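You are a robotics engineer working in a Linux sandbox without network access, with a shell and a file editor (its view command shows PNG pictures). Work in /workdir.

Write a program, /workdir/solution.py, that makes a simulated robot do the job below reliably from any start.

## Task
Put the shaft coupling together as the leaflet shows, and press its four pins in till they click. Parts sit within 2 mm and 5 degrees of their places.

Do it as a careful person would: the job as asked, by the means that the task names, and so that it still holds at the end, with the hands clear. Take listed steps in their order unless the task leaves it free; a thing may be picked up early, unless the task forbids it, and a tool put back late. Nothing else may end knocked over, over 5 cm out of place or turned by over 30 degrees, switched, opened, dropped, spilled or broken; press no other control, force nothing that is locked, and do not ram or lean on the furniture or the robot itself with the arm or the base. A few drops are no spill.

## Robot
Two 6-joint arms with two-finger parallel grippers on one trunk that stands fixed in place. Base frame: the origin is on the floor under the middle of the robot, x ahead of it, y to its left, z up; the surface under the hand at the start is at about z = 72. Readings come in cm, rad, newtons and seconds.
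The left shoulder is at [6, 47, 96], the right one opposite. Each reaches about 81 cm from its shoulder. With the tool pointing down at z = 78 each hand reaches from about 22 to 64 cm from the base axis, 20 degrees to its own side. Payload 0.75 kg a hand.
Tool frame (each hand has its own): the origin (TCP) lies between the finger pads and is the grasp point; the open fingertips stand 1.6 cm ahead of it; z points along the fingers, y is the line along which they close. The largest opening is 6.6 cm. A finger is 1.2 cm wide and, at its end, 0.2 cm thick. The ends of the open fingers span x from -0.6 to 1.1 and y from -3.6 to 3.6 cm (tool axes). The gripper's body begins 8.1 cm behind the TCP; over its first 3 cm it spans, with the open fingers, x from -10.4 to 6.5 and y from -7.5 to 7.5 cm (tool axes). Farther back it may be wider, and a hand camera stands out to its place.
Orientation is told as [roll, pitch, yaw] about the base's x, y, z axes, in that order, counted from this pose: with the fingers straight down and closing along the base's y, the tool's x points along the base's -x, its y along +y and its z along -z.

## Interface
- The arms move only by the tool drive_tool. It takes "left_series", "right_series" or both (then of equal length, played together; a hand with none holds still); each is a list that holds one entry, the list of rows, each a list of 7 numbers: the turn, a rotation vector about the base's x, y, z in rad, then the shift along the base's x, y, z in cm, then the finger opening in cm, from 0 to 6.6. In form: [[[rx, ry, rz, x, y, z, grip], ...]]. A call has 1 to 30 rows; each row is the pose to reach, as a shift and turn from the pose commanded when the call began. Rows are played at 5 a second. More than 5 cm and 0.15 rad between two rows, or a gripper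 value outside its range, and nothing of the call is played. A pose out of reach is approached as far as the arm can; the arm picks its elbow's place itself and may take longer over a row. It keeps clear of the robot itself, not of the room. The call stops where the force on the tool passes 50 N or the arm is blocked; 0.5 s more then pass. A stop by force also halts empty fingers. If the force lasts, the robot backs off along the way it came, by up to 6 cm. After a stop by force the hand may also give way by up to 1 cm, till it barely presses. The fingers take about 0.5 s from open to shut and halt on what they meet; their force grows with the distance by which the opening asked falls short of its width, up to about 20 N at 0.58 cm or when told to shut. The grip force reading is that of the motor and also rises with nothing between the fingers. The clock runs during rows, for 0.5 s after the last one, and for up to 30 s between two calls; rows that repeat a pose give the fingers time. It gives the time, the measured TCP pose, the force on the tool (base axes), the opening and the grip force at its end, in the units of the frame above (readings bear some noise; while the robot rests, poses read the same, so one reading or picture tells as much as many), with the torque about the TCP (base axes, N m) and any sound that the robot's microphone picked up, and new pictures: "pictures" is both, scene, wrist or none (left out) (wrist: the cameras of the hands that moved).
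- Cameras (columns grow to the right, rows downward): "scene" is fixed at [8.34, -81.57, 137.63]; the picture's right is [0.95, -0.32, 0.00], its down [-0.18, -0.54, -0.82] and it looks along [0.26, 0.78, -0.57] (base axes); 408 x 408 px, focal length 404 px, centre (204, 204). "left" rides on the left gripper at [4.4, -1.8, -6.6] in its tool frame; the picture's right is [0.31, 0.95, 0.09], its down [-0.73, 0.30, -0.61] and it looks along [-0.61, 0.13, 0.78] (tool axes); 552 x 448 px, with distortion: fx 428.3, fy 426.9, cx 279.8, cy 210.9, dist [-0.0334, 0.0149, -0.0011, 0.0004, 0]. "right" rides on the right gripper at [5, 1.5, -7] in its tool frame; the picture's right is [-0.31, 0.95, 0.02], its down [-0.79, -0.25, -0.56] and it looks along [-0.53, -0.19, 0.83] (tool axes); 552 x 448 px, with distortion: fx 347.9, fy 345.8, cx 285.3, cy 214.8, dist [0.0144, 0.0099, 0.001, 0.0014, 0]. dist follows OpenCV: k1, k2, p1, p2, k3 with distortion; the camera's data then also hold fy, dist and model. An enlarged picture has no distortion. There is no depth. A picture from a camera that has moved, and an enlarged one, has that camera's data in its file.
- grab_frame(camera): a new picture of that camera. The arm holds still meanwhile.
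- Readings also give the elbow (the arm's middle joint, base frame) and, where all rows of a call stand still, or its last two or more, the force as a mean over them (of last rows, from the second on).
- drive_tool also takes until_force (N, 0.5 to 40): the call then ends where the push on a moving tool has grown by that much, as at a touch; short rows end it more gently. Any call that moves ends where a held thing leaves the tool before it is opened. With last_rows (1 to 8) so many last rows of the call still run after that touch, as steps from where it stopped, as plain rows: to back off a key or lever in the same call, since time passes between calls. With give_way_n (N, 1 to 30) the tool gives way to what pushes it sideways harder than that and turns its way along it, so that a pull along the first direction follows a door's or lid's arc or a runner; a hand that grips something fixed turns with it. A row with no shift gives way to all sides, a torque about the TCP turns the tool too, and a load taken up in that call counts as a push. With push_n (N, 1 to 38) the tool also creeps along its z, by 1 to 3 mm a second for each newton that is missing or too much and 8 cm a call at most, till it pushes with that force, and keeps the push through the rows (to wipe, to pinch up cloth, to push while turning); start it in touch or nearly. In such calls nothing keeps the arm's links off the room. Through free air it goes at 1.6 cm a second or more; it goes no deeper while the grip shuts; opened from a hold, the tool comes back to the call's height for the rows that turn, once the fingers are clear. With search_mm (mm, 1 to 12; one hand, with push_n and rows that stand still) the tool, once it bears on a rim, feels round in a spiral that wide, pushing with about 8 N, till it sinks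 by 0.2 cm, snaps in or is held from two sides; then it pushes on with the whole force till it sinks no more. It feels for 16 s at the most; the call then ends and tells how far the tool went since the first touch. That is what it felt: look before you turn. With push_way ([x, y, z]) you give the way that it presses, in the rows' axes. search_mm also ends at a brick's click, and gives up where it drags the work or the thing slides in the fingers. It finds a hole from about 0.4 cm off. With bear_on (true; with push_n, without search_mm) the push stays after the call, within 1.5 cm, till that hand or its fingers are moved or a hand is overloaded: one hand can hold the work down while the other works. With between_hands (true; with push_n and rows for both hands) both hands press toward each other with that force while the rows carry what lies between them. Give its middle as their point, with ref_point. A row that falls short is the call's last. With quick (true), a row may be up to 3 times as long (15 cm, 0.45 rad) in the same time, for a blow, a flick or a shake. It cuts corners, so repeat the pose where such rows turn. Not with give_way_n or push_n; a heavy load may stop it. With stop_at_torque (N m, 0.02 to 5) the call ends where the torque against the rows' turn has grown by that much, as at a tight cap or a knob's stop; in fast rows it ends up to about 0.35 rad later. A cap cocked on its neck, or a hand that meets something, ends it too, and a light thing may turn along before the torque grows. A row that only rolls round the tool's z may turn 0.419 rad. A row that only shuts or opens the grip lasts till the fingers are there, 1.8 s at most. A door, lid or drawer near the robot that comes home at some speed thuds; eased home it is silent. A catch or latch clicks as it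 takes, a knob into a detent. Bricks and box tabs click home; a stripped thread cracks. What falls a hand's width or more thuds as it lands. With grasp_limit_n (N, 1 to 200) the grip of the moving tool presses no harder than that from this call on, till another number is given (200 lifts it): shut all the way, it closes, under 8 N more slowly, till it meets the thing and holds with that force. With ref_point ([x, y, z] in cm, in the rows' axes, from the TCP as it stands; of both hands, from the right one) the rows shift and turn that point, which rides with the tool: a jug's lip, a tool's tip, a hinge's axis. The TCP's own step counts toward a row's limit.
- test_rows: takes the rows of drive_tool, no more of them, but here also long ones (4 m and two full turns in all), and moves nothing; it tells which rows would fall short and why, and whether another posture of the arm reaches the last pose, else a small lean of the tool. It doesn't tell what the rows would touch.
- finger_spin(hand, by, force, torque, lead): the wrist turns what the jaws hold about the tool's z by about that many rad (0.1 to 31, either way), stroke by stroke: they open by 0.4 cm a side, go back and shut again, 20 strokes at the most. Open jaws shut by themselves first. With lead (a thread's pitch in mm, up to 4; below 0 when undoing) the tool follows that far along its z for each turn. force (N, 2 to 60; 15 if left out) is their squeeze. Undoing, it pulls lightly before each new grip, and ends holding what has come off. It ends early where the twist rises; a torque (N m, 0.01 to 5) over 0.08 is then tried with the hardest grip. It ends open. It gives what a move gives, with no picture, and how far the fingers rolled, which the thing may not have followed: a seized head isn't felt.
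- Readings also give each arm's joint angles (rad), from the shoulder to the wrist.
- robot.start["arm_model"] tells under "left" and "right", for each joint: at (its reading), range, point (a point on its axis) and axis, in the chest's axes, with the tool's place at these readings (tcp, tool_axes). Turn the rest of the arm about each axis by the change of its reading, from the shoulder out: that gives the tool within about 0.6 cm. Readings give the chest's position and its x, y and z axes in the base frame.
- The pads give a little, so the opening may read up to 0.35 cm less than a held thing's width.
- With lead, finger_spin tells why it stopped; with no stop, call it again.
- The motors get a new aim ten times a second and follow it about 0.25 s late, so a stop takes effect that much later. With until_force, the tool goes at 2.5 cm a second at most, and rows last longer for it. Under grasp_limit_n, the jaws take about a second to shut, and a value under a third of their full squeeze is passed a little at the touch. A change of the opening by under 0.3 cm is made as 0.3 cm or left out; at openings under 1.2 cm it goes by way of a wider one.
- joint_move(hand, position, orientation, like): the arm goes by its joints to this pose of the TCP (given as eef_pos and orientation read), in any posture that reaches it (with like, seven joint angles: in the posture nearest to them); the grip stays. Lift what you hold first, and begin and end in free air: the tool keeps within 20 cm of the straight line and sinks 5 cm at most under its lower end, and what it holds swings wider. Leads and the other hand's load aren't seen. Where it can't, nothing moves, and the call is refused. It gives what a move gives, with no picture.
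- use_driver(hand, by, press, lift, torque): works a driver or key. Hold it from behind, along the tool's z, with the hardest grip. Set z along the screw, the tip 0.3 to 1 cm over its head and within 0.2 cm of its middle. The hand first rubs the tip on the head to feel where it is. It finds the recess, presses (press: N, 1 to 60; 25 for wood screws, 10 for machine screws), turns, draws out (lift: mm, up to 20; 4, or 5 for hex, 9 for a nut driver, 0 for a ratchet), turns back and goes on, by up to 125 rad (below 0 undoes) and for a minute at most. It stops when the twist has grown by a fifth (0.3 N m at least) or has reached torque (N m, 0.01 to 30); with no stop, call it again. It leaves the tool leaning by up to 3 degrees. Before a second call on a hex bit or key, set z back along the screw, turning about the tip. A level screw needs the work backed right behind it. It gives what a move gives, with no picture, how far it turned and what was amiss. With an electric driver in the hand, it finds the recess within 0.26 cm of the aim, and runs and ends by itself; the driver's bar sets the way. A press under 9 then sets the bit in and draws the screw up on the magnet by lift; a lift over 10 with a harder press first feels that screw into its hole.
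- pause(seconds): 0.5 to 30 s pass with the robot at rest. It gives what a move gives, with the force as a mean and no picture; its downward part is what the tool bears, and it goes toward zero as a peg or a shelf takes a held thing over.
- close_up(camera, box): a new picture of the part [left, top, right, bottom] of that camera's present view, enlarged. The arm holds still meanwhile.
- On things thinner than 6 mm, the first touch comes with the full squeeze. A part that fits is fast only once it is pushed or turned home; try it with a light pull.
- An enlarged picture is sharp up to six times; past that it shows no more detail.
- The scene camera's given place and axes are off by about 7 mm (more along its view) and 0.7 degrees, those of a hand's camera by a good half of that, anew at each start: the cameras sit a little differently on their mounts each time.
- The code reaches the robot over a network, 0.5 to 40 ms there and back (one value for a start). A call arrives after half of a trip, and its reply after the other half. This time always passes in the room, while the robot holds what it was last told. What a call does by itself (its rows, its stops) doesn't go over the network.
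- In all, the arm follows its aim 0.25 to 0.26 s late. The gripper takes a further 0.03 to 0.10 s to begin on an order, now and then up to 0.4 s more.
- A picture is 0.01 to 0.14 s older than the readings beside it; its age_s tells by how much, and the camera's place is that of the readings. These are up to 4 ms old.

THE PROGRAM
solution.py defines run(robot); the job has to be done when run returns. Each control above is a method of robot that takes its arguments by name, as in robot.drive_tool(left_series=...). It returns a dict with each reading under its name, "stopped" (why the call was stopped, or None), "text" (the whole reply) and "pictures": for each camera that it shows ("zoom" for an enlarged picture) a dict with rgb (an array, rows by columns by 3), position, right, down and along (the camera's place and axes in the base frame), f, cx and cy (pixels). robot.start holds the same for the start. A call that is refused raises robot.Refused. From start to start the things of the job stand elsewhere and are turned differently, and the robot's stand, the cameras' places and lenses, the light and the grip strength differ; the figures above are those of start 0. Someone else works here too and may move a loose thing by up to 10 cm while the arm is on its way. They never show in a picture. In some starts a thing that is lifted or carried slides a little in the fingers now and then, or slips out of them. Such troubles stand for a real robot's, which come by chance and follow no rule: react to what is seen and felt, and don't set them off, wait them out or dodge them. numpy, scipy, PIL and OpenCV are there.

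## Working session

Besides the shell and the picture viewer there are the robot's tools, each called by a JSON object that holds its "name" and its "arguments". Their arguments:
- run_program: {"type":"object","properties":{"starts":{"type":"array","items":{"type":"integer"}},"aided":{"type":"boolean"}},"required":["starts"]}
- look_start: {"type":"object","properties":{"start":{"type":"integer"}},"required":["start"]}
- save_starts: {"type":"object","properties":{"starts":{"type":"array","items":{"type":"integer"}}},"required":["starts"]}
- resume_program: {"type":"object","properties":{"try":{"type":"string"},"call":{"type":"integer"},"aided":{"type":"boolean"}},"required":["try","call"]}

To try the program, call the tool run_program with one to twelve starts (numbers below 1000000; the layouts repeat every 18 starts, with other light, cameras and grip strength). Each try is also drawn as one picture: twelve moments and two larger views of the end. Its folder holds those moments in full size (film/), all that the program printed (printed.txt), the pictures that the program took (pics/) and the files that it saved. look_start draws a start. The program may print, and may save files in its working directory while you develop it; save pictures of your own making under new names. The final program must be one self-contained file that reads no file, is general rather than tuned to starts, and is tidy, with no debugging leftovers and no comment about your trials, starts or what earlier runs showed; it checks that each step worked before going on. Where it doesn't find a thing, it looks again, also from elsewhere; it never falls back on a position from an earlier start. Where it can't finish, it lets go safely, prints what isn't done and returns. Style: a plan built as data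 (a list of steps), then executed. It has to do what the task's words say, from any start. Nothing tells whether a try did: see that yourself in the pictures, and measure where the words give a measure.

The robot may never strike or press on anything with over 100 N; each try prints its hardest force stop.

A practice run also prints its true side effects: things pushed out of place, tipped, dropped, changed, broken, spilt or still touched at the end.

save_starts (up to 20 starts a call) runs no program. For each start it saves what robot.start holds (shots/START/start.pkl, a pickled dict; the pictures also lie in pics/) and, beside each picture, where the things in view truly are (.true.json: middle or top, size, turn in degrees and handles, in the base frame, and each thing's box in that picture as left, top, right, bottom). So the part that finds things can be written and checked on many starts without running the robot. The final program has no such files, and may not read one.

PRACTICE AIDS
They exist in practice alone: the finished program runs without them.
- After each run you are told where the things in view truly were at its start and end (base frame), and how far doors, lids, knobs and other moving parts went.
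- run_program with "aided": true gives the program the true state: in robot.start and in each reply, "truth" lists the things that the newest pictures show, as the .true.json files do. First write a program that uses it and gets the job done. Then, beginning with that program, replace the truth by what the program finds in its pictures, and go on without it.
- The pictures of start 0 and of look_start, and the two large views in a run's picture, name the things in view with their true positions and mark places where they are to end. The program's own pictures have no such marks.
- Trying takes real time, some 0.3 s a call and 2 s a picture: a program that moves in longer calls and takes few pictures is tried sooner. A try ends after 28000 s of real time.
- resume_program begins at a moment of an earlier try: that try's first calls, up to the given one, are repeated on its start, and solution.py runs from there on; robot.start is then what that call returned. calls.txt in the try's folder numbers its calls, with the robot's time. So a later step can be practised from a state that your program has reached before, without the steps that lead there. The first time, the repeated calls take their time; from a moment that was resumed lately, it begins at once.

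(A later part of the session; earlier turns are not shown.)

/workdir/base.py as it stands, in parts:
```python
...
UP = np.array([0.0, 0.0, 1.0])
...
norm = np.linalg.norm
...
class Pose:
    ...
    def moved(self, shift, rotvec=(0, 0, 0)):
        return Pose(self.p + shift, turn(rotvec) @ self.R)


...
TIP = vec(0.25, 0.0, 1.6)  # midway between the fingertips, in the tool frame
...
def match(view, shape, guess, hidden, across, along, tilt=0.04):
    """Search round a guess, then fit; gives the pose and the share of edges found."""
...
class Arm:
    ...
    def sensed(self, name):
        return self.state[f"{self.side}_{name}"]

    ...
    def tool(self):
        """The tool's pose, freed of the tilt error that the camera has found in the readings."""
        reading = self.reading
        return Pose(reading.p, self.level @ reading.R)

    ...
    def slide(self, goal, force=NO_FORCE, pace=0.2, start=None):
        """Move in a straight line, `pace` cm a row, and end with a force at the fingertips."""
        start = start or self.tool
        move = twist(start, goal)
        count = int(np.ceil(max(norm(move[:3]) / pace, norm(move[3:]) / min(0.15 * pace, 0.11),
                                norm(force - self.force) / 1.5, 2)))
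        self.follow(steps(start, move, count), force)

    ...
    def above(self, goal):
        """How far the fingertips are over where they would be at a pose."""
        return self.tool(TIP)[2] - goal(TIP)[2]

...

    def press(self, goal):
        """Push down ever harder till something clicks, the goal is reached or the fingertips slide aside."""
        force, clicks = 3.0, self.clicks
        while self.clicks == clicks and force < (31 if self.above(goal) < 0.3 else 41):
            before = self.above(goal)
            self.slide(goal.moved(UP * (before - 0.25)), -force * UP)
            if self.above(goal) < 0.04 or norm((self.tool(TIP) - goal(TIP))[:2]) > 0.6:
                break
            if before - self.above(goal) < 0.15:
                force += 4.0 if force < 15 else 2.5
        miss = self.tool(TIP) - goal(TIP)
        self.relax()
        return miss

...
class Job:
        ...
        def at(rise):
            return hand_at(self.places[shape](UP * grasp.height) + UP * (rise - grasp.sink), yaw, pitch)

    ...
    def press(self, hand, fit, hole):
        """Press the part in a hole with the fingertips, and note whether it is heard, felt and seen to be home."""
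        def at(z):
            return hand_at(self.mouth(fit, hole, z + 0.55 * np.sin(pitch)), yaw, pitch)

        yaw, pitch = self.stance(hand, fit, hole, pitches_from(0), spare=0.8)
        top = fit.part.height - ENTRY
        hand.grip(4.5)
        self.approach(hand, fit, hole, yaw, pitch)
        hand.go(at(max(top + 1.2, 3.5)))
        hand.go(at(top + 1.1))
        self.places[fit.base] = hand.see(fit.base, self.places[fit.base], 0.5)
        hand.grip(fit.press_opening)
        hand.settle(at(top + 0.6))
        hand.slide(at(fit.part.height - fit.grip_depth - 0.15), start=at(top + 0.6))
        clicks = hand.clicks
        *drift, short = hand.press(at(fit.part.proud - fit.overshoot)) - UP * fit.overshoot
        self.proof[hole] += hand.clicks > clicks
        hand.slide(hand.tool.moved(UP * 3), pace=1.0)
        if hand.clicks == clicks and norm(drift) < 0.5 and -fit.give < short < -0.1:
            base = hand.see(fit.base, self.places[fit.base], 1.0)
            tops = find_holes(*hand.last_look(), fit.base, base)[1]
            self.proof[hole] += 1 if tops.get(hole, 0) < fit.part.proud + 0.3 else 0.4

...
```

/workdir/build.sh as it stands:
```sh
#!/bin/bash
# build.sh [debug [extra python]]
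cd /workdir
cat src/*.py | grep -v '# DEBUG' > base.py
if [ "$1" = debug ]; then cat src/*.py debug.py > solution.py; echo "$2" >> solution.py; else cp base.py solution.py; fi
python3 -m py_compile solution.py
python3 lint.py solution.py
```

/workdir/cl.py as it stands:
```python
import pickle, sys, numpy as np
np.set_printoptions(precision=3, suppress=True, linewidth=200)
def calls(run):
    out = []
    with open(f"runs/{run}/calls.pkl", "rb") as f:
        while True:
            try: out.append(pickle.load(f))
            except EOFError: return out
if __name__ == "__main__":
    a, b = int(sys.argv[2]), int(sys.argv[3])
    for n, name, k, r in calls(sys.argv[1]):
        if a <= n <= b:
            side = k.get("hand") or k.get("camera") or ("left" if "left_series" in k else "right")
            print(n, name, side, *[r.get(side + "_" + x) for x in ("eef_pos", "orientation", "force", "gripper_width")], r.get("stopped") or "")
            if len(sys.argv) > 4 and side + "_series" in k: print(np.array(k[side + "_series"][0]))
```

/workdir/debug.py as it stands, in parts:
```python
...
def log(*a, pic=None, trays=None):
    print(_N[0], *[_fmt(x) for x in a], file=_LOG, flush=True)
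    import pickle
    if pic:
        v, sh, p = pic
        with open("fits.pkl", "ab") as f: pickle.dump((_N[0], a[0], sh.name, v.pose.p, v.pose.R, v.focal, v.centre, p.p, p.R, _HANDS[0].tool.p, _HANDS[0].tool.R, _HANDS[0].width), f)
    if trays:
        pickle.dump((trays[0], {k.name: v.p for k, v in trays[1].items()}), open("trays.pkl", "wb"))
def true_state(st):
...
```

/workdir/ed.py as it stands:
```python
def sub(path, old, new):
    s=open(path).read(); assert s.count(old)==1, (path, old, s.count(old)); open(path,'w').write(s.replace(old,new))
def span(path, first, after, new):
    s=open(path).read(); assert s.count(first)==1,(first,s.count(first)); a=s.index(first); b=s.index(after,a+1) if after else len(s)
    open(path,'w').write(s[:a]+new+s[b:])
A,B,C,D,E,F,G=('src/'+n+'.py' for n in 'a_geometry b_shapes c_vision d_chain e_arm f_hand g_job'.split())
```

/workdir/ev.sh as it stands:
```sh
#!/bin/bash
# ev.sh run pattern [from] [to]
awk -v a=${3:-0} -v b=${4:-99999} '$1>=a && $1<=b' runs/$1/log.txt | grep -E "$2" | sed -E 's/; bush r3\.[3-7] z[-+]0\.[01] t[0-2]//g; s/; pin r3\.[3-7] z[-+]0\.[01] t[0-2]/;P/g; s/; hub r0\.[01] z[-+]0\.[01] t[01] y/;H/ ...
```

{"name": "run_program", "arguments": {"starts": [144,149,150,151,152,153,154,155,156,157], "aided": true}}

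```text
start 144: the program ran to its end; ended at 799 s after 750 calls; force stops 1, the hardest at 50 N; side effects: none; picture: runs/053_start144/film.png
truly, at the start (base frame, cm): coupling half middle [32.0, -3.0, 75.8], turned -50.0 degrees; coupling hub middle [37.3, -22.1, 74.4], turned -140.0 degrees; rubber bush middle [24.4, -18.1, 73.3], turned 37.0 degrees; rubber bush middle [27.0, -24.7, 73.3], turned -86.0 degrees; rubber bush middle [27.9, -28.9, 73.3], turned 54.0 degrees; rubber bush middle [28.6, -33.5, 73.3], turned 22.0 degrees; coupling pin middle [32.7, 30.0, 74.4], turned 12.0 degrees; coupling pin middle [34.9, 22.3, 74.4], turned -179.0 degrees; coupling pin middle [43.2, 30.0, 74.4], turned 86.0 degrees; coupling pin middle [45.9, 23.9, 74.4], turned 94.0 degrees; coupling pin tray middle [39.6, 26.3, 73.0], turned -80.0 degrees; flapped carton near flap middle [59.3, 5.6, 81.4], turned to 186.0 degrees (shut 0.0, open 186.0); coupling bush tray middle [32.2, -25.7, 72.7], turned -78.0 degrees; steel sleeve middle [66.7, 31.0, 77.1], turned -79.0 degrees; steel sleeve middle [65.0, 37.4, 79.0], turned 101.0 degrees; steel sleeve middle [67.3, 35.8, 79.5], turned 48.0 degrees
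truly, at the end (base frame, cm): coupling half middle [32.4, -3.2, 75.8], turned -48.0 degrees; coupling hub middle [32.3, -3.2, 78.9], turned -138.0 degrees; coupling pin middle [32.5, 0.3, 77.3], turned -27.0 degrees; coupling pin middle [28.9, -3.1, 77.3], turned -161.0 degrees; coupling pin middle [32.2, -6.7, 77.3], turned -171.0 degrees; coupling pin middle [35.9, -3.4, 77.3], turned 102.0 degrees; coupling bush tray middle [32.2, -25.7, 72.7], turned -78.0 degrees; coupling pin tray middle [39.6, 26.3, 73.0], turned -80.0 degrees; shaft coupling leaflet middle [61.1, -27.6, 85.3], turned -92.0 degrees; steel sleeve middle [65.0, 37.4, 79.0], turned 101.0 degrees; steel sleeve middle [64.7, 63.0, 92.5], turned -31.0 degrees; steel sleeve middle [67.3, 35.8, 79.5], turned 48.0 degrees; steel sleeve middle [66.7, 31.0, 77.1], turned -79.0 degrees
truly, parts that move: flapped carton near flap turns from 0 (shut) to 186 (open) degrees: 186 at the start, 186 to 186 on the way, 186 at the end; flapped carton right flap turns from 0 (shut) to 178 (open) degrees: 165.4 at the start, 165.4 to 165.4 on the way, 165.4 at the end
press the bushes home: stopped in row 3 (right hand): the force on the tool passed its limit at 50 N (the readings are from after the stop); the commanded pose is now the measured one
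The coupling is put together.
clicks 4 time 799.0
T half[32.4, -3.2, 75.8]/-48/0; hub r0.1 z+0.0 t0 y0; bush r3.5 z+0.0 t0; bush r3.5 z+0.0 t0; bush r3.5 z+0.0 t0; bush r3.5 z+0.0 t0; pin r3.5 z+0.0 t0; pin r3.5 z+0.0 t0; pin r3.5 z+0.0 t0; pin r3.5 z+0.0 t0
calls 750 real 1222 cpu 25

start 149: the program ran to its end; ended at 842 s after 723 calls; force stops 0; side effects: none; picture: runs/053_start149/film.png
truly, at the start (base frame, cm): coupling half middle [54.7, -7.8, 75.7], turned 102.0 degrees; coupling hub middle [50.8, 14.1, 74.3], turned 50.0 degrees; rubber bush middle [43.3, 21.6, 73.2], turned -156.0 degrees; rubber bush middle [39.0, 17.0, 73.2], turned -159.0 degrees; rubber bush middle [39.8, 9.9, 73.2], turned 106.0 degrees; rubber bush middle [37.7, 7.0, 73.2], turned -106.0 degrees; coupling pin middle [39.3, -23.3, 74.3], turned 81.0 degrees; coupling pin middle [43.0, -31.1, 74.3], turned 59.0 degrees; coupling pin middle [50.2, -25.5, 74.3], turned 162.0 degrees; coupling pin middle [52.8, -30.2, 74.3], turned 108.0 degrees; coupling bush tray middle [47.1, 14.4, 72.6], turned -98.0 degrees; coupling pin tray middle [46.1, -28.0, 72.9], turned -84.0 degrees; flapped carton near flap middle [71.8, 0.9, 82.8], turned to 173.5 degrees (shut 0.0, open 186.0)
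truly, at the end (base frame, cm): coupling half middle [35.1, -3.9, 75.7], turned 91.0 degrees; coupling hub middle [35.1, -3.9, 78.8], turned 1.0 degrees; rubber bush middle [37.6, -6.3, 75.9], turned 180.0 degrees; rubber bush middle [32.7, -6.5, 75.9], turned 99.0 degrees; rubber bush middle [37.5, -1.4, 75.9], turned 63.0 degrees; rubber bush middle [32.5, -1.5, 75.9], turned -117.0 degrees; coupling pin middle [37.6, -6.3, 77.2], turned 166.0 degrees; coupling pin middle [37.5, -1.4, 77.3], turned 87.0 degrees; coupling pin middle [32.7, -6.5, 77.2], turned -165.0 degrees; coupling pin middle [32.6, -1.5, 77.2], turned -156.0 degrees; coupling pin tray middle [46.1, -28.0, 72.9], turned -84.0 degrees; coupling bush tray middle [47.1, 14.4, 72.6], turned -98.0 degrees
truly, parts that move: flapped carton near flap turns from 0 (shut) to 186 (open) degrees: 173.5 at the start, 173.5 to 173.5 on the way, 173.5 at the end; flapped carton right flap turns from 0 (shut) to 178 (open) degrees: 171.7 at the start, 171.7 to 171.7 on the way, 171.7 at the end
The coupling is put together.
clicks 4 time 841.8
T half[35.1, -3.9, 75.7]/91/0; hub r0.0 z-0.0 t0 y0; bush r3.5 z+0.0 t0; bush r3.5 z+0.0 t0; bush r3.5 z+0.0 t0; bush r3.5 z+0.0 t0; pin r3.5 z+0.0 t0; pin r3.5 z+0.1 t0; pin r3.5 z+0.0 t0; pin r3.5 z+0.0 t0
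calls 723 real 1232 cpu 24

start 150: the program ran to its end; ended at 827 s after 731 calls; force stops 0; side effects: none; picture: runs/053_start150/film.png
truly, at the start (base frame, cm): coupling half middle [49.9, -8.1, 76.2], turned -56.0 degrees; coupling hub middle [55.5, -36.9, 74.8], turned 38.0 degrees; rubber bush middle [43.0, -27.3, 73.7], turned 67.0 degrees; rubber bush middle [45.6, -34.0, 73.7], turned -48.0 degrees; rubber bush middle [43.8, -38.9, 73.7], turned -147.0 degrees; rubber bush middle [43.5, -44.1, 73.7], turned 38.0 degrees; coupling pin middle [45.1, 21.5, 74.8], turned -160.0 degrees; coupling pin middle [45.3, 11.9, 74.8], turned -138.0 degrees; coupling pin middle [54.8, 23.6, 74.8], turned 85.0 degrees; coupling pin middle [55.1, 13.9, 74.8], turned -144.0 degrees; coupling pin tray middle [51.6, 17.0, 73.4], turned -81.0 degrees; coupling bush tray middle [50.9, -35.7, 73.1], turned -90.0 degrees
truly, at the end (base frame, cm): coupling half middle [37.1, -1.8, 76.2], turned -58.0 degrees; coupling hub middle [37.1, -1.8, 79.2], turned 121.0 degrees; coupling pin middle [40.5, -2.6, 77.6], turned -156.0 degrees; coupling pin middle [33.7, -1.0, 77.6], turned -133.0 degrees; coupling pin middle [36.3, -5.2, 77.6], turned 24.0 degrees; coupling pin middle [37.9, 1.6, 77.6], turned 157.0 degrees; coupling bush tray middle [50.9, -35.7, 73.1], turned -90.0 degrees; coupling pin tray middle [51.6, 17.0, 73.4], turned -81.0 degrees
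truly, parts that move: flapped carton near flap turns from 0 (shut) to 186 (open) degrees: 170.2 at the start, 170.2 to 170.2 on the way, 170.2 at the end
The coupling is put together.
clicks 4 time 827.0
T half[37.1, -1.8, 76.2]/-58/0; hub r0.0 z-0.1 t0 y-1; bush r3.5 z-0.1 t0; bush r3.5 z-0.1 t0; bush r3.5 z-0.1 t0; bush r3.4 z-0.1 t0; pin r3.5 z-0.1 t0; pin r3.5 z-0.1 t0; pin r3.5 z-0.1 t0; pin r3.5 z-0.1 t0
calls 731 real 1256 cpu 25

start 151: the program ran to its end; ended at 833 s after 717 calls; force stops 0; side effects: none; picture: runs/053_start151/film.png
truly, at the start (base frame, cm): coupling half middle [45.1, -5.2, 76.0], turned 52.0 degrees; coupling hub middle [42.2, 20.2, 74.5], turned 5.0 degrees; rubber bush middle [31.4, 30.4, 73.4], turned -138.0 degrees; rubber bush middle [32.7, 23.5, 73.4], turned -154.0 degrees; rubber bush middle [31.4, 19.5, 73.4], turned 148.0 degrees; rubber bush middle [31.0, 12.4, 73.4], turned 21.0 degrees; coupling pin middle [32.0, -25.5, 74.5], turned 122.0 degrees; coupling pin middle [33.7, -35.5, 74.5], turned -118.0 degrees; coupling pin middle [39.8, -25.7, 74.5], turned 110.0 degrees; coupling pin middle [40.0, -33.7, 74.5], turned -47.0 degrees; coupling bush tray middle [37.0, 20.2, 72.8], turned -100.0 degrees; coupling pin tray middle [36.1, -31.8, 73.1], turned -89.0 degrees; flapped carton near flap middle [61.8, -3.0, 82.4], turned to 178.6 degrees (shut 0.0, open 186.0); shaft coupling leaflet middle [63.5, -36.4, 85.4], turned -92.0 degrees; flapped carton right flap middle [75.5, -16.0, 83.8], turned to 162.1 degrees (shut 0.0, open 178.0)
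truly, at the end (base frame, cm): coupling half middle [36.0, -0.1, 76.0], turned 60.0 degrees; coupling hub middle [36.0, -0.1, 79.0], turned -30.0 degrees; rubber bush middle [35.1, 3.3, 76.1], turned 21.0 degrees; coupling pin middle [32.6, -1.0, 77.4], turned 121.0 degrees; coupling pin middle [35.1, 3.3, 77.4], turned -62.0 degrees; coupling pin middle [36.9, -3.5, 77.4], turned 169.0 degrees; coupling pin middle [39.4, 0.8, 77.4], turned -43.0 degrees; coupling pin tray middle [36.1, -31.8, 73.1], turned -89.0 degrees; coupling bush tray middle [37.0, 20.2, 72.8], turned -100.0 degrees; shaft coupling leaflet middle [63.5, -36.4, 85.4], turned -92.0 degrees
truly, parts that move: flapped carton near flap turns from 0 (shut) to 186 (open) degrees: 178.6 at the start, 178.6 to 178.6 on the way, 178.6 at the end; flapped carton right flap turns from 0 (shut) to 178 (open) degrees: 162.1 at the start, 162.1 to 162.1 on the way, 162.1 at the end; flapped carton left flap turns from 0 (shut) to 130 (open) degrees: 116.8 at the start, 116.8 to 116.8 on the way, 116.8 at the end
The coupling is put together.
clicks 4 time 832.8
T half[36.0, -0.1, 76.0]/60/0; hub r0.0 z-0.1 t0 y0; bush r3.5 z-0.1 t0; bush r3.5 z-0.1 t0; bush r3.5 z-0.1 t0; bush r3.5 z-0.1 t0; pin r3.5 z-0.1 t0; pin r3.5 z-0.1 t0; pin r3.5 z-0.1 t0; pin r3.5 z-0.1 t0
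calls 717 real 1176 cpu 25

start 152: the program ran to its end; ended at 818 s after 818 calls; force stops 0; side effects: none; picture: runs/053_start152/film.png
truly, at the start (base frame, cm): coupling half middle [42.1, -4.8, 75.9], turned -20.0 degrees; coupling hub middle [36.6, -24.9, 74.5], turned 24.0 degrees; rubber bush middle [26.2, -18.5, 73.4], turned -156.0 degrees; rubber bush middle [25.1, -22.1, 73.4], turned 48.0 degrees; rubber bush middle [22.5, -28.9, 73.4], turned 145.0 degrees; rubber bush middle [24.2, -33.4, 73.4], turned 178.0 degrees; coupling pin middle [30.9, 22.6, 74.5], turned -112.0 degrees; coupling pin middle [32.0, 13.6, 74.5], turned 110.0 degrees; coupling pin middle [37.6, 23.3, 74.5], turned -170.0 degrees; coupling pin middle [40.5, 16.7, 74.5], turned -85.0 degrees; coupling pin tray middle [35.9, 18.6, 73.1], turned -83.0 degrees; coupling bush tray middle [30.4, -26.5, 72.8], turned -93.0 degrees; flapped carton near flap middle [59.0, -3.7, 82.4], turned to 178.3 degrees (shut 0.0, open 186.0); steel sleeve middle [66.0, 22.0, 78.7], turned 70.0 degrees; shaft coupling leaflet middle [60.2, -36.6, 85.4], turned -97.0 degrees; rusty steel sleeve middle [69.3, 22.5, 81.4], turned -135.0 degrees
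truly, at the end (base frame, cm): coupling half middle [34.6, 0.0, 75.9], turned -21.0 degrees; coupling hub middle [34.6, 0.0, 78.9], turned 69.0 degrees; coupling pin middle [36.0, -3.2, 77.3], turned -125.0 degrees; coupling pin middle [31.4, -1.4, 77.3], turned 170.0 degrees; coupling pin middle [37.8, 1.4, 77.3], turned -130.0 degrees; coupling pin middle [33.2, 3.2, 77.3], turned -101.0 degrees; coupling bush tray middle [30.4, -26.5, 72.8], turned -93.0 degrees; shaft coupling leaflet middle [60.2, -36.6, 85.4], turned -97.0 degrees; coupling pin tray middle [35.9, 18.7, 73.1], turned -83.0 degrees; steel sleeve middle [67.3, 35.8, 79.0], turned 70.0 degrees; steel sleeve middle [66.4, 62.2, 92.7], turned -79.0 degrees; steel sleeve middle [67.5, 61.0, 94.6], turned 61.0 degrees; steel sleeve middle [68.4, 33.2, 79.6], turned 16.0 degrees; steel sleeve middle [71.3, 57.0, 93.2], turned -40.0 degrees; steel sleeve middle [54.3, 67.4, 73.3], turned -27.0 degrees
truly, parts that move: flapped carton near flap turns from 0 (shut) to 186 (open) degrees: 178.3 at the start, 178.3 to 178.3 on the way, 178.3 at the end; flapped carton left flap turns from 0 (shut) to 130 (open) degrees: 114.4 at the start, 114.4 to 114.4 on the way, 114.4 at the end
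The coupling is put together.
clicks 4 time 817.9
T half[34.6, 0.0, 75.9]/-21/0; hub r0.0 z-0.1 t0 y0; bush r3.5 z-0.1 t0; bush r3.5 z-0.1 t0; bush r3.5 z-0.1 t0; bush r3.5 z-0.1 t0; pin r3.5 z-0.1 t0; pin r3.5 z-0.1 t0; pin r3.5 z-0.1 t0; pin r3.5 z-0.1 t0
calls 818 real 1232 cpu 26

start 153: the program ran to its end; ended at 827 s after 723 calls; force stops 0; side effects: none; picture: runs/053_start153/film.png
truly, at the start (base frame, cm): coupling half middle [44.7, -3.9, 75.2], turned 137.0 degrees; coupling hub middle [51.0, 23.5, 73.8], turned 84.0 degrees; rubber bush middle [42.5, 31.7, 72.7], turned -146.0 degrees; rubber bush middle [39.5, 25.5, 72.7], turned 171.0 degrees; rubber bush middle [37.3, 21.5, 72.7], turned -115.0 degrees; rubber bush middle [37.5, 14.7, 72.7], turned 71.0 degrees; coupling pin middle [35.8, -23.1, 73.8], turned 119.0 degrees; coupling pin middle [31.7, -29.6, 73.8], turned 49.0 degrees; coupling pin middle [45.0, -26.4, 73.8], turned 66.0 degrees; coupling pin middle [41.8, -37.3, 73.8], turned 82.0 degrees; coupling pin tray middle [40.2, -29.0, 72.4], turned -121.0 degrees; coupling bush tray middle [45.7, 23.3, 72.1], turned -100.0 degrees; flapped carton near flap middle [68.5, -2.1, 83.5], turned to 163.9 degrees (shut 0.0, open 186.0)
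truly, at the end (base frame, cm): coupling half middle [36.0, 1.1, 75.2], turned 136.0 degrees; coupling hub middle [36.0, 1.1, 78.3], turned 46.0 degrees; rubber bush middle [36.0, 4.6, 75.4], turned 61.0 degrees; coupling pin middle [32.5, 1.0, 76.7], turned 95.0 degrees; coupling pin middle [39.5, 1.1, 76.7], turned 31.0 degrees; coupling pin middle [36.0, -2.4, 76.7], turned 114.0 degrees; coupling pin middle [36.0, 4.6, 76.7], turned -3.0 degrees; coupling pin tray middle [40.2, -29.0, 72.4], turned -121.0 degrees; coupling bush tray middle [45.7, 23.3, 72.1], turned -100.0 degrees; shaft coupling leaflet middle [67.7, -35.2, 84.7], turned -98.0 degrees
truly, parts that move: flapped carton near flap turns from 0 (shut) to 186 (open) degrees: 163.9 at the start, 163.9 to 163.9 on the way, 163.9 at the end; flapped carton right flap turns from 0 (shut) to 178 (open) degrees: 178 at the start, 178 to 178 on the way, 178 at the end; flapped carton left flap turns from 0 (shut) to 130 (open) degrees: 126.7 at the start, 126.7 to 126.7 on the way, 126.7 at the end
The coupling is put together.
clicks 4 time 827.1
T half[36.0, 1.1, 75.2]/136/0; hub r0.0 z-0.0 t0 y0; bush r3.5 z+0.0 t0; bush r3.5 z+0.0 t0; bush r3.5 z+0.0 t0; bush r3.5 z+0.0 t0; pin r3.5 z+0.0 t0; pin r3.5 z+0.0 t0; pin r3.5 z+0.0 t0; pin r3.5 z+0.0 t0
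calls 723 real 1266 cpu 24

start 154: the program ran to its end; ended at 798 s after 706 calls; force stops 0; side effects: none; picture: runs/053_start154/film.png
truly, at the start (base frame, cm): coupling half middle [32.6, -10.3, 75.9], turned 29.0 degrees; coupling hub middle [43.4, 17.8, 74.5], turned -115.0 degrees; rubber bush middle [30.1, 26.3, 73.4], turned -1.0 degrees; rubber bush middle [30.3, 20.4, 73.4], turned -168.0 degrees; rubber bush middle [31.6, 15.6, 73.4], turned -5.0 degrees; rubber bush middle [32.1, 5.3, 73.4], turned 29.0 degrees; coupling pin middle [27.4, -29.1, 74.5], turned -154.0 degrees; coupling pin middle [26.7, -40.1, 74.5], turned -24.0 degrees; coupling pin middle [34.2, -31.0, 74.5], turned 14.0 degrees; coupling pin middle [35.9, -39.9, 74.5], turned 35.0 degrees; shaft coupling leaflet middle [60.5, -39.5, 85.4], turned -94.0 degrees; flapped carton near flap middle [57.9, -5.9, 82.1], turned to 181.1 degrees (shut 0.0, open 186.0); coupling pin tray middle [31.8, -33.7, 73.1], turned -91.0 degrees; coupling bush tray middle [36.9, 16.4, 72.8], turned -86.0 degrees; flapped carton right flap middle [71.9, -18.7, 83.4], turned to 168.5 degrees (shut 0.0, open 178.0); crumpled plastic bag middle [73.4, -8.6, 84.4]
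truly, at the end (base frame, cm): coupling half middle [29.4, -3.8, 75.9], turned 20.0 degrees; coupling hub middle [29.4, -3.8, 79.0], turned -160.0 degrees; rubber bush middle [30.9, -0.6, 76.1], turned -35.0 degrees; rubber bush middle [26.2, -2.3, 76.1], turned 20.0 degrees; coupling pin middle [27.9, -7.0, 77.4], turned -131.0 degrees; coupling pin middle [32.5, -5.3, 77.4], turned -59.0 degrees; coupling pin middle [26.2, -2.3, 77.4], turned 120.0 degrees; coupling pin middle [30.9, -0.6, 77.4], turned 81.0 degrees; coupling pin tray middle [31.7, -33.7, 73.1], turned -90.0 degrees; shaft coupling leaflet middle [60.5, -39.5, 85.4], turned -94.0 degrees; coupling bush tray middle [36.9, 16.4, 72.8], turned -86.0 degrees; steel sleeve middle [62.4, 31.7, 79.1], turned 84.0 degrees; steel sleeve middle [64.2, 29.5, 79.7], turned 31.0 degrees; steel sleeve middle [62.2, 25.0, 77.2], turned -96.0 degrees; steel sleeve middle [66.6, 24.1, 81.2], turned -134.0 degrees; steel sleeve middle [62.9, 22.3, 76.0], turned -6.0 degrees
truly, parts that move: flapped carton near flap turns from 0 (shut) to 186 (open) degrees: 181.1 at the start, 181.1 to 181.1 on the way, 181.1 at the end; flapped carton right flap turns from 0 (shut) to 178 (open) degrees: 168.5 at the start, 168.5 to 168.5 on the way, 168.5 at the end
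The coupling is put together.
clicks 4 time 798.1
T half[29.4, -3.8, 75.9]/20/0; hub r0.0 z-0.0 t0 y0; bush r3.5 z-0.0 t0; bush r3.5 z-0.0 t0; bush r3.5 z-0.0 t0; bush r3.5 z-0.0 t0; pin r3.5 z+0.0 t0; pin r3.4 z+0.0 t0; pin r3.5 z+0.0 t0; pin r3.5 z+0.0 t0
calls 706 real 1158 cpu 24

start 155: the program ran to its end; ended at 733 s after 708 calls; force stops 0; side effects: none; picture: runs/053_start155/film.png
truly, at the start (base frame, cm): coupling half middle [35.1, -3.5, 75.5], turned 151.0 degrees; coupling hub middle [39.8, -23.4, 74.1], turned -50.0 degrees; rubber bush middle [28.8, -13.5, 73.0], turned 8.0 degrees; rubber bush middle [30.6, -20.3, 73.0], turned 91.0 degrees; rubber bush middle [29.1, -25.5, 73.0], turned -124.0 degrees; rubber bush middle [31.8, -30.7, 73.0], turned 48.0 degrees; coupling pin middle [22.9, 24.2, 74.1], turned -90.0 degrees; coupling pin middle [24.5, 14.9, 74.1], turned -154.0 degrees; coupling pin middle [31.9, 27.4, 74.1], turned -38.0 degrees; coupling pin middle [32.9, 15.9, 74.1], turned 78.0 degrees; rusty steel sleeve middle [56.9, 30.4, 81.0], turned -111.0 degrees; steel sleeve middle [48.6, 30.3, 77.1], turned 99.0 degrees; steel sleeve middle [54.1, 28.6, 78.3], turned 94.0 degrees; steel sleeve middle [55.0, 35.0, 80.8], turned -125.0 degrees; steel sleeve middle [54.0, 31.7, 78.4], turned 40.0 degrees; steel sleeve middle [50.5, 35.1, 76.8], turned -86.0 degrees
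truly, at the end (base frame, cm): coupling half middle [32.2, -2.5, 75.5], turned 154.0 degrees; coupling hub middle [32.2, -2.5, 78.6], turned -26.0 degrees; rubber bush middle [31.1, 0.8, 75.7], turned -104.0 degrees; coupling pin middle [35.5, -1.3, 77.0], turned -82.0 degrees; coupling pin middle [31.1, 0.8, 77.0], turned -176.0 degrees; coupling pin middle [33.4, -5.8, 77.0], turned -58.0 degrees; coupling pin middle [28.9, -3.7, 77.0], turned 131.0 degrees; steel sleeve middle [51.7, 39.8, 79.2], turned 40.0 degrees; steel sleeve middle [50.5, 35.1, 76.8], turned -86.0 degrees; steel sleeve middle [55.0, 35.0, 80.8], turned -125.0 degrees; steel sleeve middle [52.2, 40.0, 76.5], turned 20.0 degrees; steel sleeve middle [54.5, 35.8, 78.6], turned 12.0 degrees; steel sleeve middle [54.0, 31.7, 78.4], turned 40.0 degrees; coupling pin tray middle [28.0, 22.4, 72.7], turned -83.0 degrees; coupling bush tray middle [35.7, -22.2, 72.4], turned -83.0 degrees; steel sleeve middle [54.9, 37.8, 76.8], turned 8.0 degrees
truly, parts that move: flapped carton near flap turns from 0 (shut) to 186 (open) degrees: 186 at the start, 186 to 186 on the way, 186 at the end; flapped carton right flap turns from 0 (shut) to 178 (open) degrees: 168.7 at the start, 168.7 to 168.7 on the way, 168.7 at the end
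The coupling is put together.
clicks 4 time 732.9
T half[32.2, -2.5, 75.5]/154/0; hub r0.0 z-0.0 t0 y0; bush r3.4 z+0.0 t0; bush r3.5 z+0.0 t0; bush r3.5 z+0.0 t0; bush r3.6 z+0.0 t0; pin r3.5 z+0.0 t0; pin r3.5 z+0.0 t0; pin r3.5 z+0.0 t1; pin r3.5 z+0.0 t0
calls 708 real 1094 cpu 26

start 156: the program ran to its end; ended at 789 s after 714 calls; force stops 0; side effects: none; picture: runs/053_start156/film.png
truly, at the start (base frame, cm): coupling half middle [44.2, -1.1, 75.5], turned 70.0 degrees; coupling hub middle [30.3, -26.9, 74.0], turned 134.0 degrees; rubber bush middle [41.3, -37.6, 72.9], turned -171.0 degrees; rubber bush middle [42.3, -32.8, 72.9], turned -158.0 degrees; rubber bush middle [41.7, -26.7, 72.9], turned -44.0 degrees; rubber bush middle [42.0, -21.8, 72.9], turned -105.0 degrees; coupling pin middle [39.8, 15.6, 74.0], turned -36.0 degrees; coupling pin middle [40.4, 25.7, 74.0], turned -66.0 degrees; coupling pin middle [31.3, 14.7, 74.0], turned -102.0 degrees; coupling pin middle [30.6, 23.3, 74.0], turned -176.0 degrees; coupling pin tray middle [36.2, 21.0, 72.6], turned 93.0 degrees; flapped carton near flap middle [60.3, -2.5, 82.7], turned to 172.4 degrees (shut 0.0, open 186.0); coupling bush tray middle [36.4, -27.9, 72.3], turned 88.0 degrees; steel sleeve middle [65.6, 20.8, 78.3], turned 93.0 degrees; steel sleeve middle [65.5, 23.9, 78.3], turned 40.0 degrees; rusty steel sleeve middle [68.4, 22.6, 80.9], turned -111.0 degrees
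truly, at the end (base frame, cm): coupling half middle [35.5, 0.3, 75.5], turned 70.0 degrees; coupling hub middle [35.5, 0.3, 78.5], turned 160.0 degrees; rubber bush middle [34.0, 3.4, 75.6], turned -102.0 degrees; coupling pin middle [34.0, 3.4, 76.9], turned -50.0 degrees; coupling pin middle [32.4, -1.2, 77.0], turned -25.0 degrees; coupling pin middle [37.0, -2.9, 76.9], turned -109.0 degrees; coupling pin middle [38.7, 1.8, 76.9], turned -118.0 degrees; coupling bush tray middle [36.4, -27.9, 72.3], turned 88.0 degrees; coupling pin tray middle [36.1, 21.0, 72.6], turned 94.0 degrees; shaft coupling leaflet middle [61.0, -35.8, 84.9], turned -91.0 degrees; steel sleeve middle [63.3, 32.0, 79.2], turned 40.0 degrees; steel sleeve middle [43.7, 66.5, 72.8], turned -30.0 degrees; steel sleeve middle [64.9, 62.7, 94.2], turned 64.0 degrees; steel sleeve middle [66.5, 27.2, 80.7], turned -125.0 degrees; steel sleeve middle [66.1, 28.1, 78.5], turned 11.0 degrees; steel sleeve middle [63.2, 24.8, 75.5], turned 3.0 degrees
truly, parts that move: flapped carton near flap turns from 0 (shut) to 186 (open) degrees: 172.4 at the start, 172.4 to 172.4 on the way, 172.4 at the end; flapped carton left flap turns from 0 (shut) to 130 (open) degrees: 116.9 at the start, 116.9 to 116.9 on the way, 116.9 at the end
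The coupling is put together.
clicks 4 time 789.0
T half[35.5, 0.3, 75.5]/70/0; hub r0.0 z-0.1 t0 y0; bush r3.5 z-0.1 t0; bush r3.4 z-0.1 t0; bush r3.5 z-0.1 t0; bush r3.4 z-0.1 t0; pin r3.4 z-0.1 t0; pin r3.4 z+0.0 t0; pin r3.5 z-0.1 t1; pin r3.5 z-0.1 t0
calls 714 real 1189 cpu 25

start 157: the program ran to its end; ended at 719 s after 702 calls; force stops 0; side effects: none; picture: runs/053_start157/film.png
truly, at the start (base frame, cm): coupling half middle [47.1, -15.3, 75.9], turned -12.0 degrees; coupling hub middle [43.6, 8.0, 74.5], turned -30.0 degrees; rubber bush middle [33.5, 18.4, 73.4], turned 39.0 degrees; rubber bush middle [34.5, 10.7, 73.4], turned 116.0 degrees; rubber bush middle [33.0, 6.6, 73.4], turned -31.0 degrees; rubber bush middle [34.2, 3.0, 73.4], turned 105.0 degrees; coupling pin middle [31.9, -37.5, 74.5], turned -77.0 degrees; coupling pin middle [32.9, -45.5, 74.5], turned -148.0 degrees; coupling pin middle [41.2, -36.5, 74.5], turned -72.0 degrees; coupling pin middle [42.5, -46.1, 74.5], turned 150.0 degrees; coupling bush tray middle [40.6, 9.3, 72.8], turned -88.0 degrees; coupling pin tray middle [38.6, -43.0, 73.1], turned -90.0 degrees; flapped carton near flap middle [64.3, -9.2, 81.4], turned to 186.0 degrees (shut 0.0, open 186.0); shaft coupling leaflet middle [65.8, -43.2, 85.3], turned -90.0 degrees; steel sleeve middle [64.2, 17.5, 78.7], turned 46.0 degrees; rusty steel sleeve middle [67.4, 16.6, 81.3], turned -159.0 degrees
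truly, at the end (base frame, cm): coupling half middle [29.9, -7.6, 75.9], turned -14.0 degrees; coupling hub middle [29.9, -7.6, 78.9], turned -14.0 degrees; rubber bush middle [26.9, -9.4, 76.0], turned -4.0 degrees; rubber bush middle [31.7, -10.7, 76.0], turned 99.0 degrees; rubber bush middle [28.1, -4.6, 76.0], turned 97.0 degrees; coupling pin middle [26.9, -9.4, 77.4], turned -48.0 degrees; coupling pin middle [31.7, -10.6, 77.3], turned -51.0 degrees; coupling pin middle [32.9, -5.8, 77.3], turned -43.0 degrees; coupling pin middle [28.1, -4.6, 77.5], turned -104.0 degrees; coupling pin tray middle [38.6, -43.0, 73.1], turned -90.0 degrees; shaft coupling leaflet middle [65.8, -43.2, 85.3], turned -90.0 degrees; coupling bush tray middle [40.6, 9.3, 72.8], turned -88.0 degrees
truly, parts that move: flapped carton near flap turns from 0 (shut) to 186 (open) degrees: 186 at the start, 186 to 186 on the way, 186 at the end; flapped carton right flap turns from 0 (shut) to 178 (open) degrees: 159.5 at the start, 159.5 to 159.5 on the way, 159.5 at the end; flapped carton left flap turns from 0 (shut) to 130 (open) degrees: 117.8 at the start, 117.8 to 117.8 on the way, 117.8 at the end
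set bush 2 into the coupling half: the bush is not where it was
The coupling is put together.
clicks 4 time 719.5
T half[29.9, -7.6, 75.9]/-14/0; hub r0.0 z-0.1 t0 y0; bush r3.5 z-0.1 t0; bush r3.6 z-0.1 t0; bush r3.5 z-0.1 t0; bush r3.5 z-0.1 t0; pin r3.5 z+0.0 t0; pin r3.5 z-0.1 t0; pin r3.5 z-0.1 t0; pin r3.5 z+0.1 t0
calls 702 real 992 cpu 25
```

```bash
cd /workdir && awk '$1>590' runs/053_start157/log.txt | grep -E " press|heard" | sed -E 's/T half[^;]*; hub[^;]*;//; s/ bush [^;]*;//g; s/pin r3\.[3-7] //g; s/ t[0-9]//g; s/  +/ /g' | cut -c1-120 | tail -42; ./ev.sh 053_start144 "press|SETBACK" | grep -B5 SETBACK | cut -c1-130
```

```text
604 ===== press the pins in till they click
624 press 3.00 [0.05 0.07 1.46] F [-0.90 -0.70 5.80] z+1.0; z+1.1; z+1.0; z+1.1
625 press 7.00 [0.07 0.09 1.44] F [-0.60 -1.40 7.00] z+1.0; z+1.1; z+1.0; z+1.1
626 press 11.00 [0. 0.01 1.35] F [1.10 0.10 8.50] z+1.0; z+1.1; z+0.9; z+1.1
627 press 15.00 [0.01 0.04 1.32] F [-0.90 -3.40 14.50] z+1.0; z+1.1; z+0.9; z+1.1
628 press 17.50 [0.01 0.03 0.99] F [0.00 -2.90 16.10] z+1.0; z+1.1; z+0.5; z+1.1
629 press 17.50 [0.02 0.02 0.66] F [1.90 1.30 16.80] z+1.0; z+1.1; z+0.2; z+1.1
630 heard snap
630 press 17.50 [0.04 0.02 0.36] F [3.20 1.50 17.00] z+1.0; z+1.1; z-0.1; z+1.1
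632 pressed 0 0.00 [ 0.04 0.02 -0.04] 1 z+1.0; z+1.1; z-0.1; z+1.1
649 press 3.00 [ 0.05 -0. 1.52] F [-1.80 -5.40 3.40] z+1.0; z+1.1; z-0.1; z+1.0
650 press 7.00 [ 0.03 -0. 1.43] F [2.50 1.20 10.80] z+1.0; z+1.1; z-0.1; z+1.0
651 press 11.00 [ 0.03 -0.01 1.41] F [0.80 -0.70 10.50] z+1.0; z+1.1; z-0.1; z+1.0
652 press 15.00 [ 0.04 -0.02 1.3 ] F [0.20 -3.10 15.10] z+1.0; z+1.1; z-0.1; z+0.8
653 press 17.50 [ 0.02 -0.09 0.95] F [2.50 0.60 15.70] z+1.0; z+1.1; z-0.1; z+0.5
654 heard snap
654 press 17.50 [-0.01 -0.05 0.53] F [3.00 2.10 16.50] z+1.0; z+1.1; z-0.1; z+0.1
656 pressed 1 0.00 [-0.01 -0.05 0.13] 1 z+1.0; z+1.1; z-0.1; z+0.1
671 press 3.00 [0.07 0.05 1.43] F [-0.10 0.30 6.70] z+1.0; z+1.1; z-0.1; z+0.1
672 press 7.00 [0.07 0.01 1.34] F [1.80 2.00 11.30] z+0.9; z+1.1; z-0.1; z+0.1
673 press 11.00 [0.06 0.01 1.33] F [-0.80 -3.80 11.60] z+0.9; z+1.1; z-0.1; z+0.1
674 press 15.00 [0.03 0.04 1.28] F [0.80 -2.00 16.90] z+0.8; z+1.1; z-0.1; z+0.1
675 press 17.50 [0.03 0.02 0.88] F [1.60 0.00 16.20] z+0.4; z+1.1; z-0.1; z+0.1
676 heard snap
676 press 17.50 [-0. -0. 0.46] F [3.10 1.10 16.20] z+0.0; z+1.1; z-0.1; z+0.1
678 pressed 2 0.00 [-0. -0. 0.06] 1 z+0.0; z+1.1; z-0.1; z+0.1
692 press 3.00 [0.05 0.11 1.49] F [2.00 0.10 7.30] z+0.0; z+1.0; z-0.1; z+0.1
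693 press 7.00 [0.02 0.1 1.45] F [1.30 0.20 7.50] z+0.0; z+1.0; z-0.1; z+0.1
694 press 11.00 [0.06 0.1 1.44] F [0.00 -1.90 10.30] z+0.0; z+1.0; z-0.1; z+0.1
695 press 15.00 [0.02 0.05 1.33] F [1.20 -0.90 15.10] z+0.0; z+0.9; z-0.1; z+0.1
696 press 17.50 [0.05 0.01 0.93] F [0.40 -4.20 15.80] z+0.0; z+0.5; z-0.1; z+0.1
697 press 17.50 [ 0. -0.04 0.54] F [2.30 0.70 16.30] z+0.0; z+0.1; z-0.1; z+0.1
698 heard snap
698 press 17.50 [0.04 0.04 0.38] F [0.50 -2.00 18.50] z+0.0; z-0.1; z-0.1; z+0.1
700 pressed 3 0.00 [ 0.04 0.04 -0.02] 1 z+0.0; z-0.1; z-0.1; z+0.1
387 press 20.00 [0.16 0.05 1.1] F [-1.40 0.80 22.00] T 32.3,-2.8/-50/0; bush r3.4 z+0.8 t1
388 press 22.50 [0.13 0.04 0.91] F [-3.40 -1.50 23.90] T 32.3,-2.8/-50/0; bush r3.4 z+0.6 t1
389 press 22.50 [0.17 0.03 0.74] F [0.70 3.40 24.60] T 32.3,-2.8/-50/0; bush r3.5 z+0.5 t1
390 press 22.50 [0.15 -0.03 0.6] F [-0.40 3.70 23.80] T 32.3,-2.8/-50/0; bush r3.5 z+0.3 t1
391 press 25.00 [0.13 -0.03 0.39] F [-3.00 0.10 24.30] T 32.3,-2.8/-50/0
392 SETBACK stopped in row 3 (right hand): the force on the tool passed its limit at 50 N (the readings are from after the stop); 
```

```bash
cd /workdir && python3 cl.py 053_start144 390 393 rows; python3 cl.py 051_start146 363 366 rows; python3 - <<'E'
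import glob,re
for f in sorted(glob.glob('/workdir/runs/0[2-5]*/log.txt')):
    mx={'bush':0,'pin':0}; k='bush'; n=0
    for l in open(f):
        if '=====' in l: k='pin' if 'pin' in l else 'bush'
        m=re.match(r'\d+ press ([\d.]+)',l)
        if m: mx[k]=max(mx[k],float(m[1]))
    if mx['pin'] and mx['bush']: print(f.split('/')[3].replace('_start',':'),mx['bush'],mx['pin'],end=' | ')
E
```

```text
390 drive_tool right [31.91, -5.98, 79.05] [0.063, -0.033, 1.032] [-0.4, 3.7, 23.8] 1.29 
[[ 0.002 -0.008  0.009  0.107  0.167  0.064  1.3  ]
 [ 0.     0.     0.     0.005  0.014 -0.141  1.3  ]
 [ 0.     0.     0.     0.005  0.014 -0.141  1.3  ]]
391 drive_tool right [31.89, -5.98, 78.84] [0.063, -0.032, 1.032] [-3.0, 0.1, 24.3] 1.29 
[[ 0.006 -0.012  0.011  0.259  0.336  0.132  1.3  ]
 [ 0.002 -0.004  0.002  0.204  0.203 -0.191  1.3  ]
 [ 0.002 -0.004  0.002  0.204  0.203 -0.191  1.3  ]]
392 drive_tool right [31.94, -6.06, 78.62] [0.056, -0.025, 1.038] [1.8, 0.3, 5.4] 1.25 stopped in row 3 (right hand): the force on the tool passed its limit at 50 N (the readings are from after the stop); the commanded pose is now the measured one
[[-0.001 -0.006  0.011 -0.013  0.008 -0.089  1.3  ]
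 [ 0.     0.     0.001 -0.007 -0.004 -0.207  1.3  ]
 [ 0.     0.     0.001 -0.007 -0.004 -0.207  1.3  ]]
393 test_rows right None None None None 
[[ 0.015  0.02  -0.004 -1.338  0.473 17.31   1.3  ]
 [ 0.015  0.02  -0.004 -2.638  0.473  9.01   1.3  ]]
363 drive_tool right [30.41, -4.34, 77.25] [-0.031, 0.0, 1.04] [0.3, -1.9, 23.1] 1.26 
[[-0.004  0.005  0.     0.009 -0.198 -0.122  1.3  ]
 [-0.012  0.008  0.004 -0.219 -0.346 -0.506  1.3  ]
 [-0.012  0.008  0.004 -0.219 -0.346 -0.506  1.3  ]]
364 drive_tool right [30.41, -4.35, 77.25] [-0.03, 0.002, 1.037] [-1.9, -3.8, 22.7] 1.26 
[[ 0.004  0.001 -0.009  0.08   0.101  0.041  1.3  ]
 [-0.001  0.002 -0.007 -0.007  0.042 -0.26   1.3  ]
 [-0.001  0.002 -0.007 -0.007  0.042 -0.26   1.3  ]]
365 drive_tool right [30.42, -4.32, 77.4] [-0.03, -0.004, 1.028] [-0.6, -1.6, 7.4] 1.29 stopped in row 3 (right hand): the force on the tool passed its limit at 50 N (the readings are from after the stop); the commanded pose is now the measured one
[[-0.008  0.008 -0.002 -0.132 -0.302 -0.204  1.3  ]
 [-0.016  0.01  -0.001 -0.314 -0.522 -0.611  1.3  ]
 [-0.016  0.01  -0.001 -0.314 -0.522 -0.611  1.3  ]]
366 test_rows right None None None None 
[[-0.008 -0.004  0.002  0.738 -0.774 17.319  1.3  ]
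 [-0.008 -0.004  0.002 -0.562 -0.774  9.019  1.3  ]]
021:6 20.0 25.0 | 022:0 17.5 30.0 | 022:13 30.0 30.0 | 022:6 22.5 30.0 | 023:13 27.5 20.0 | 023:3 30.0 17.5 | 023:4 17.5 22.5 | 027:1 20.0 22.5 | 027:11 30.0 27.5 | 027:2 15.0 17.5 | 027:26 30.0 15.0 | 027:5 30.0 17.5 | 027:7 17.5 17.5 | 029:100 30.0 25.0 | 029:101 30.0 20.0 | 029:102 30.0 27.5 | 029:104 30.0 25.0 | 029:106 27.5 15.0 | 029:107 30.0 22.5 | 029:98 17.5 25.0 | 029:99 30.0 27.5 | 040:110 30.0 22.5 | 045:126 11.0 22.5 | 045:127 15.0 15.0 | 045:129 30.0 25.0 | 045:130 30.0 27.5 | 045:132 15.0 17.5 | 045:133 25.0 25.0 | 045:134 30.0 25.0 | 045:135 11.0 22.5 | 045:136 30.0 15.0 | 045:139 40.0 27.5 | 051:140 40.0 17.5 | 051:141 30.0 15.0 | 051:143 30.0 17.5 | 051:144 30.0 25.0 | 051:145 30.0 25.0 | 051:146 20.0 25.0 | 051:147 27.5 15.0 | 051:148 17.5 17.5 | 053:144 30.0 22.5 | 053:149 27.5 27.5 | 053:150 15.0 30.0 | 053:151 25.0 17.5 | 053:152 25.0 17.5 | 053:153 30.0 27.5 | 053:154 20.0 27.5 | 053:155 17.5 25.0 | 053:156 17.5 27.5 | 053:157 7.0 17.5 | 
```

```bash
cd /workdir && python3 - <<'E'
from ed import *
span(E,"    def press(self","        miss = self.tool(TIP) - goal(TIP)\n",'''    def press(self, goal):
        """Push down ever harder till the goal is reached or the fingertips slide aside, or once more after a click."""
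        force, clicks = 3.0, self.clicks
        while force < (31 if self.above(goal) < 0.3 else 41):
            before, clicked = self.above(goal), self.clicks > clicks
            self.slide(goal.moved(UP * (before - 0.25)), -force * UP)
            log("press", force, self.tool(TIP) - goal(TIP), "F", self.sensed("force"), true_state(self.state))  # DEBUG
            if clicked or self.above(goal) < 0.04 or norm((self.tool(TIP) - goal(TIP))[:2]) > 0.6:
                break
            if before - self.above(goal) < 0.15:
                force += 4.0 if force < 15 else 2.5
''')
sub(G,"""        *drift, short = hand.press(at(fit.part.proud - fit.overshoot)) - UP * fit.overshoot
        self.proof[hole] += hand.clicks > clicks
""","""        try:
            *drift, short = hand.press(at(fit.part.proud - fit.overshoot)) - UP * fit.overshoot
        finally:
            self.proof[hole] += hand.clicks > clicks
""")
E
./build.sh debug; for f in $(grep -l "left the tool" runs/*/log.txt); do r=$(basename $(dirname $f)); awk -v r=$r '/ took /{t=$1; w=$3} /SETBACK.*left the tool/{print r, w, "took", t, "lost", $1, $5,$6}' $f; done; echo; cat runs/0{27,29,45,51,53}_*/printed.txt | grep -vE "^(T |calls|clicks|The coupling)" | sed -E 's/^[^:]*: //; s/row [0-9]+ \([a-z ]*\)//; s/at [0-9]+ N.*//' | sort | uniq -c | sort -rn
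```

```text
019_start13  took  lost 225 row 4
021_start13 bush took 189 lost 410 row 3
021_start13 bush took 189 lost 479 row 3
021_start13 bush took 189 lost 744 row 1
022_start13 bush took 195 lost 264 row 3
023_start3 pin took 427 lost 428 row 6
027_start11 pin took 466 lost 468 row 5
029_start105 pin took 433 lost 435 row 6
029_start107 bush took 278 lost 337 row 4
040_start113 pin took 828 lost 833 row 14
045_start133 pin took 603 lost 606 row 5
045_start136 pin took 527 lost 531 row 8
045_start136 pin took 655 lost 658 row 6
047_start129 pin took 211 lost 214 row 5
051_start142 pin took 537 lost 540 row 5

      9 stopped in : the force on the tool passed its limit 
      7 stopped in : the held thing left the tool; the commanded pose is now the measured one
      6 the pin cannot be made out from close by
      5 the pin is not where it was
      4 the coupling half is not where it was
      4 the bush is not where it was
      3 the right hand cannot reach [ 23. -29.  74.]
      3 the hand does not get to its place
      2 the bush is not in the fingers
      2 stopped (right hand): the force on the tool passed its limit 
      1 the pin is not in the fingers
      1 stopped (left hand): the force on the tool passed its limit 
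      1 set pin 4 into the hub; press the pins in till they click
      1 set pin 1 into the hub; set pin 2 into the hub; set pin 3 into the hub; set pin 4 into the hub; press the pins in till they click
```

```bash
cd /workdir && python3 - <<'E'
from cl import calls
c=calls("049_start129")
last=None
for n,name,k,r in c:
    t=[(x["centre"],x["tilt"]) for x in (r.get("truth") or []) if x["name"]=="coupling pin" and x["centre"][1]<-12 and x["centre"][2]<76]
    if n>500 and t and t!=last and name=='grab_frame': print(n,t); last=t
print(len(c))
E
./ev.sh 049_start129 "=====|SETBACK" 480; ./ev.sh 049_start129 "spot pin|fallen" 520 600 | cut -c1-110 | head -20
```

```text
533 [([26.8, -26.2, 74.4], 180)]
926
508 SETBACK the pin is not in the fingers T 29.7,-4.0/21/0;H0; pin r5.6 z+23.0 t83; pin r3.5 z+1.0 t3
508 ===== set pin 4 into the hub
660 SETBACK no pin is to be found T 29.7,-4.0/21/0;H0; pin r3.5 z+1.0 t1; pin r3.5 z+1.0 t3
660 ===== set pin 4 into the hub
794 SETBACK no pin is to be found T 29.7,-4.0/21/0;H0; pin r3.5 z+1.0 t1; pin r3.5 z+1.0 t3
794 ===== set pin 4 into the hub
924 SETBACK no pin is to be found T 29.7,-4.0/21/0;H0; pin r3.5 z+1.0 t1; pin r3.5 z+1.0 t3
924 ===== take the hands away
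534 spot pin 0.49 [26.81 -27.79 69.17] off [0.61 -0.22 -3.28] lean [2.22 5.22]
538 spot pin 0.44 [26.65 -27.89 68.69] off [0.1 -0.62 -3.76] lean [1.83 -2.02]
542 spot pin 0.36 [46.63 -47.74 73.52] off [-2.02 0.89 1.07] lean [0.04 0.09]
543 spot pin 0.29 [47.3 -52.91 72.17] off [-0.74 0.56 -0.28] lean [-0.37 -2.86]
547 spot pin 0.41 [53.12 -24.7 74.3] off [-1.27 0.76 1.85] lean [-4.12 -0.54]
548 spot pin 0.33 [55.08 -27.69 73.59] off [-1.3 0.32 1.14] lean [3.87 2.62]
549 spot pin 0.45 [26.45 -27.82 70.29] off [-0.11 -0.75 -2.16] lean [7.42 -0.51]
550 spot pin 0.34 [55.19 -22.25 72.99] off [-0.73 0.22 0.54] lean [-1.15 1.94]
554 spot pin 0.47 [26.86 -27.76 69.2] off [0.61 -0.22 -3.25] lean [1.99 5.77]
555 fallen pin 0.49 [26.85 -27.85 69.2] off [0.11 -0.1 -1.87] axis [-0.11 0.06 0.99]
559 spot pin 0.43 [26.67 -27.97 68.72] off [0.12 -0.61 -3.73] lean [2.06 -2.35]
560 fallen pin 0.45 [27.91 -29.29 69.08] off [0.42 -0.63 -2.25] axis [-0.29 0.37 0.88]
564 spot pin 0.35 [47.14 -47.92 72.76] off [-1.3 0.65 0.31] lean [0.07 -2.13]
565 fallen pin 0.83 [52.67 -50.47 70.23] off [1.32 -0.57 -1.43] axis [-0.61 0.26 0.75]
567 spot pin 0.46 [53.03 -52.71 69.63] off [0.36 -2.24 -0.59] lean [23.48 42.36]
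572 spot pin 0.41 [53.15 -24.68 74.22] off [-1.26 0.71 1.77] lean [-4.12 -0.61]
573 spot pin 0.52 [26.39 -28.17 69.33] off [-0.15 -1.13 -3.12] lean [10.59 -0.77]
574 spot pin 0.34 [54.99 -28.01 73.51] off [-1.4 -0.07 1.06] lean [7.31 1.91]
575 spot pin 0.35 [55.25 -22.55 72.95] off [-0.7 -0.14 0.5] lean [2.22 3.87]
576 fallen pin 0.55 [53.76 -26.28 75.78] off [-1.93 1.79 2.26] axis [0.09 1. -0.03]
```

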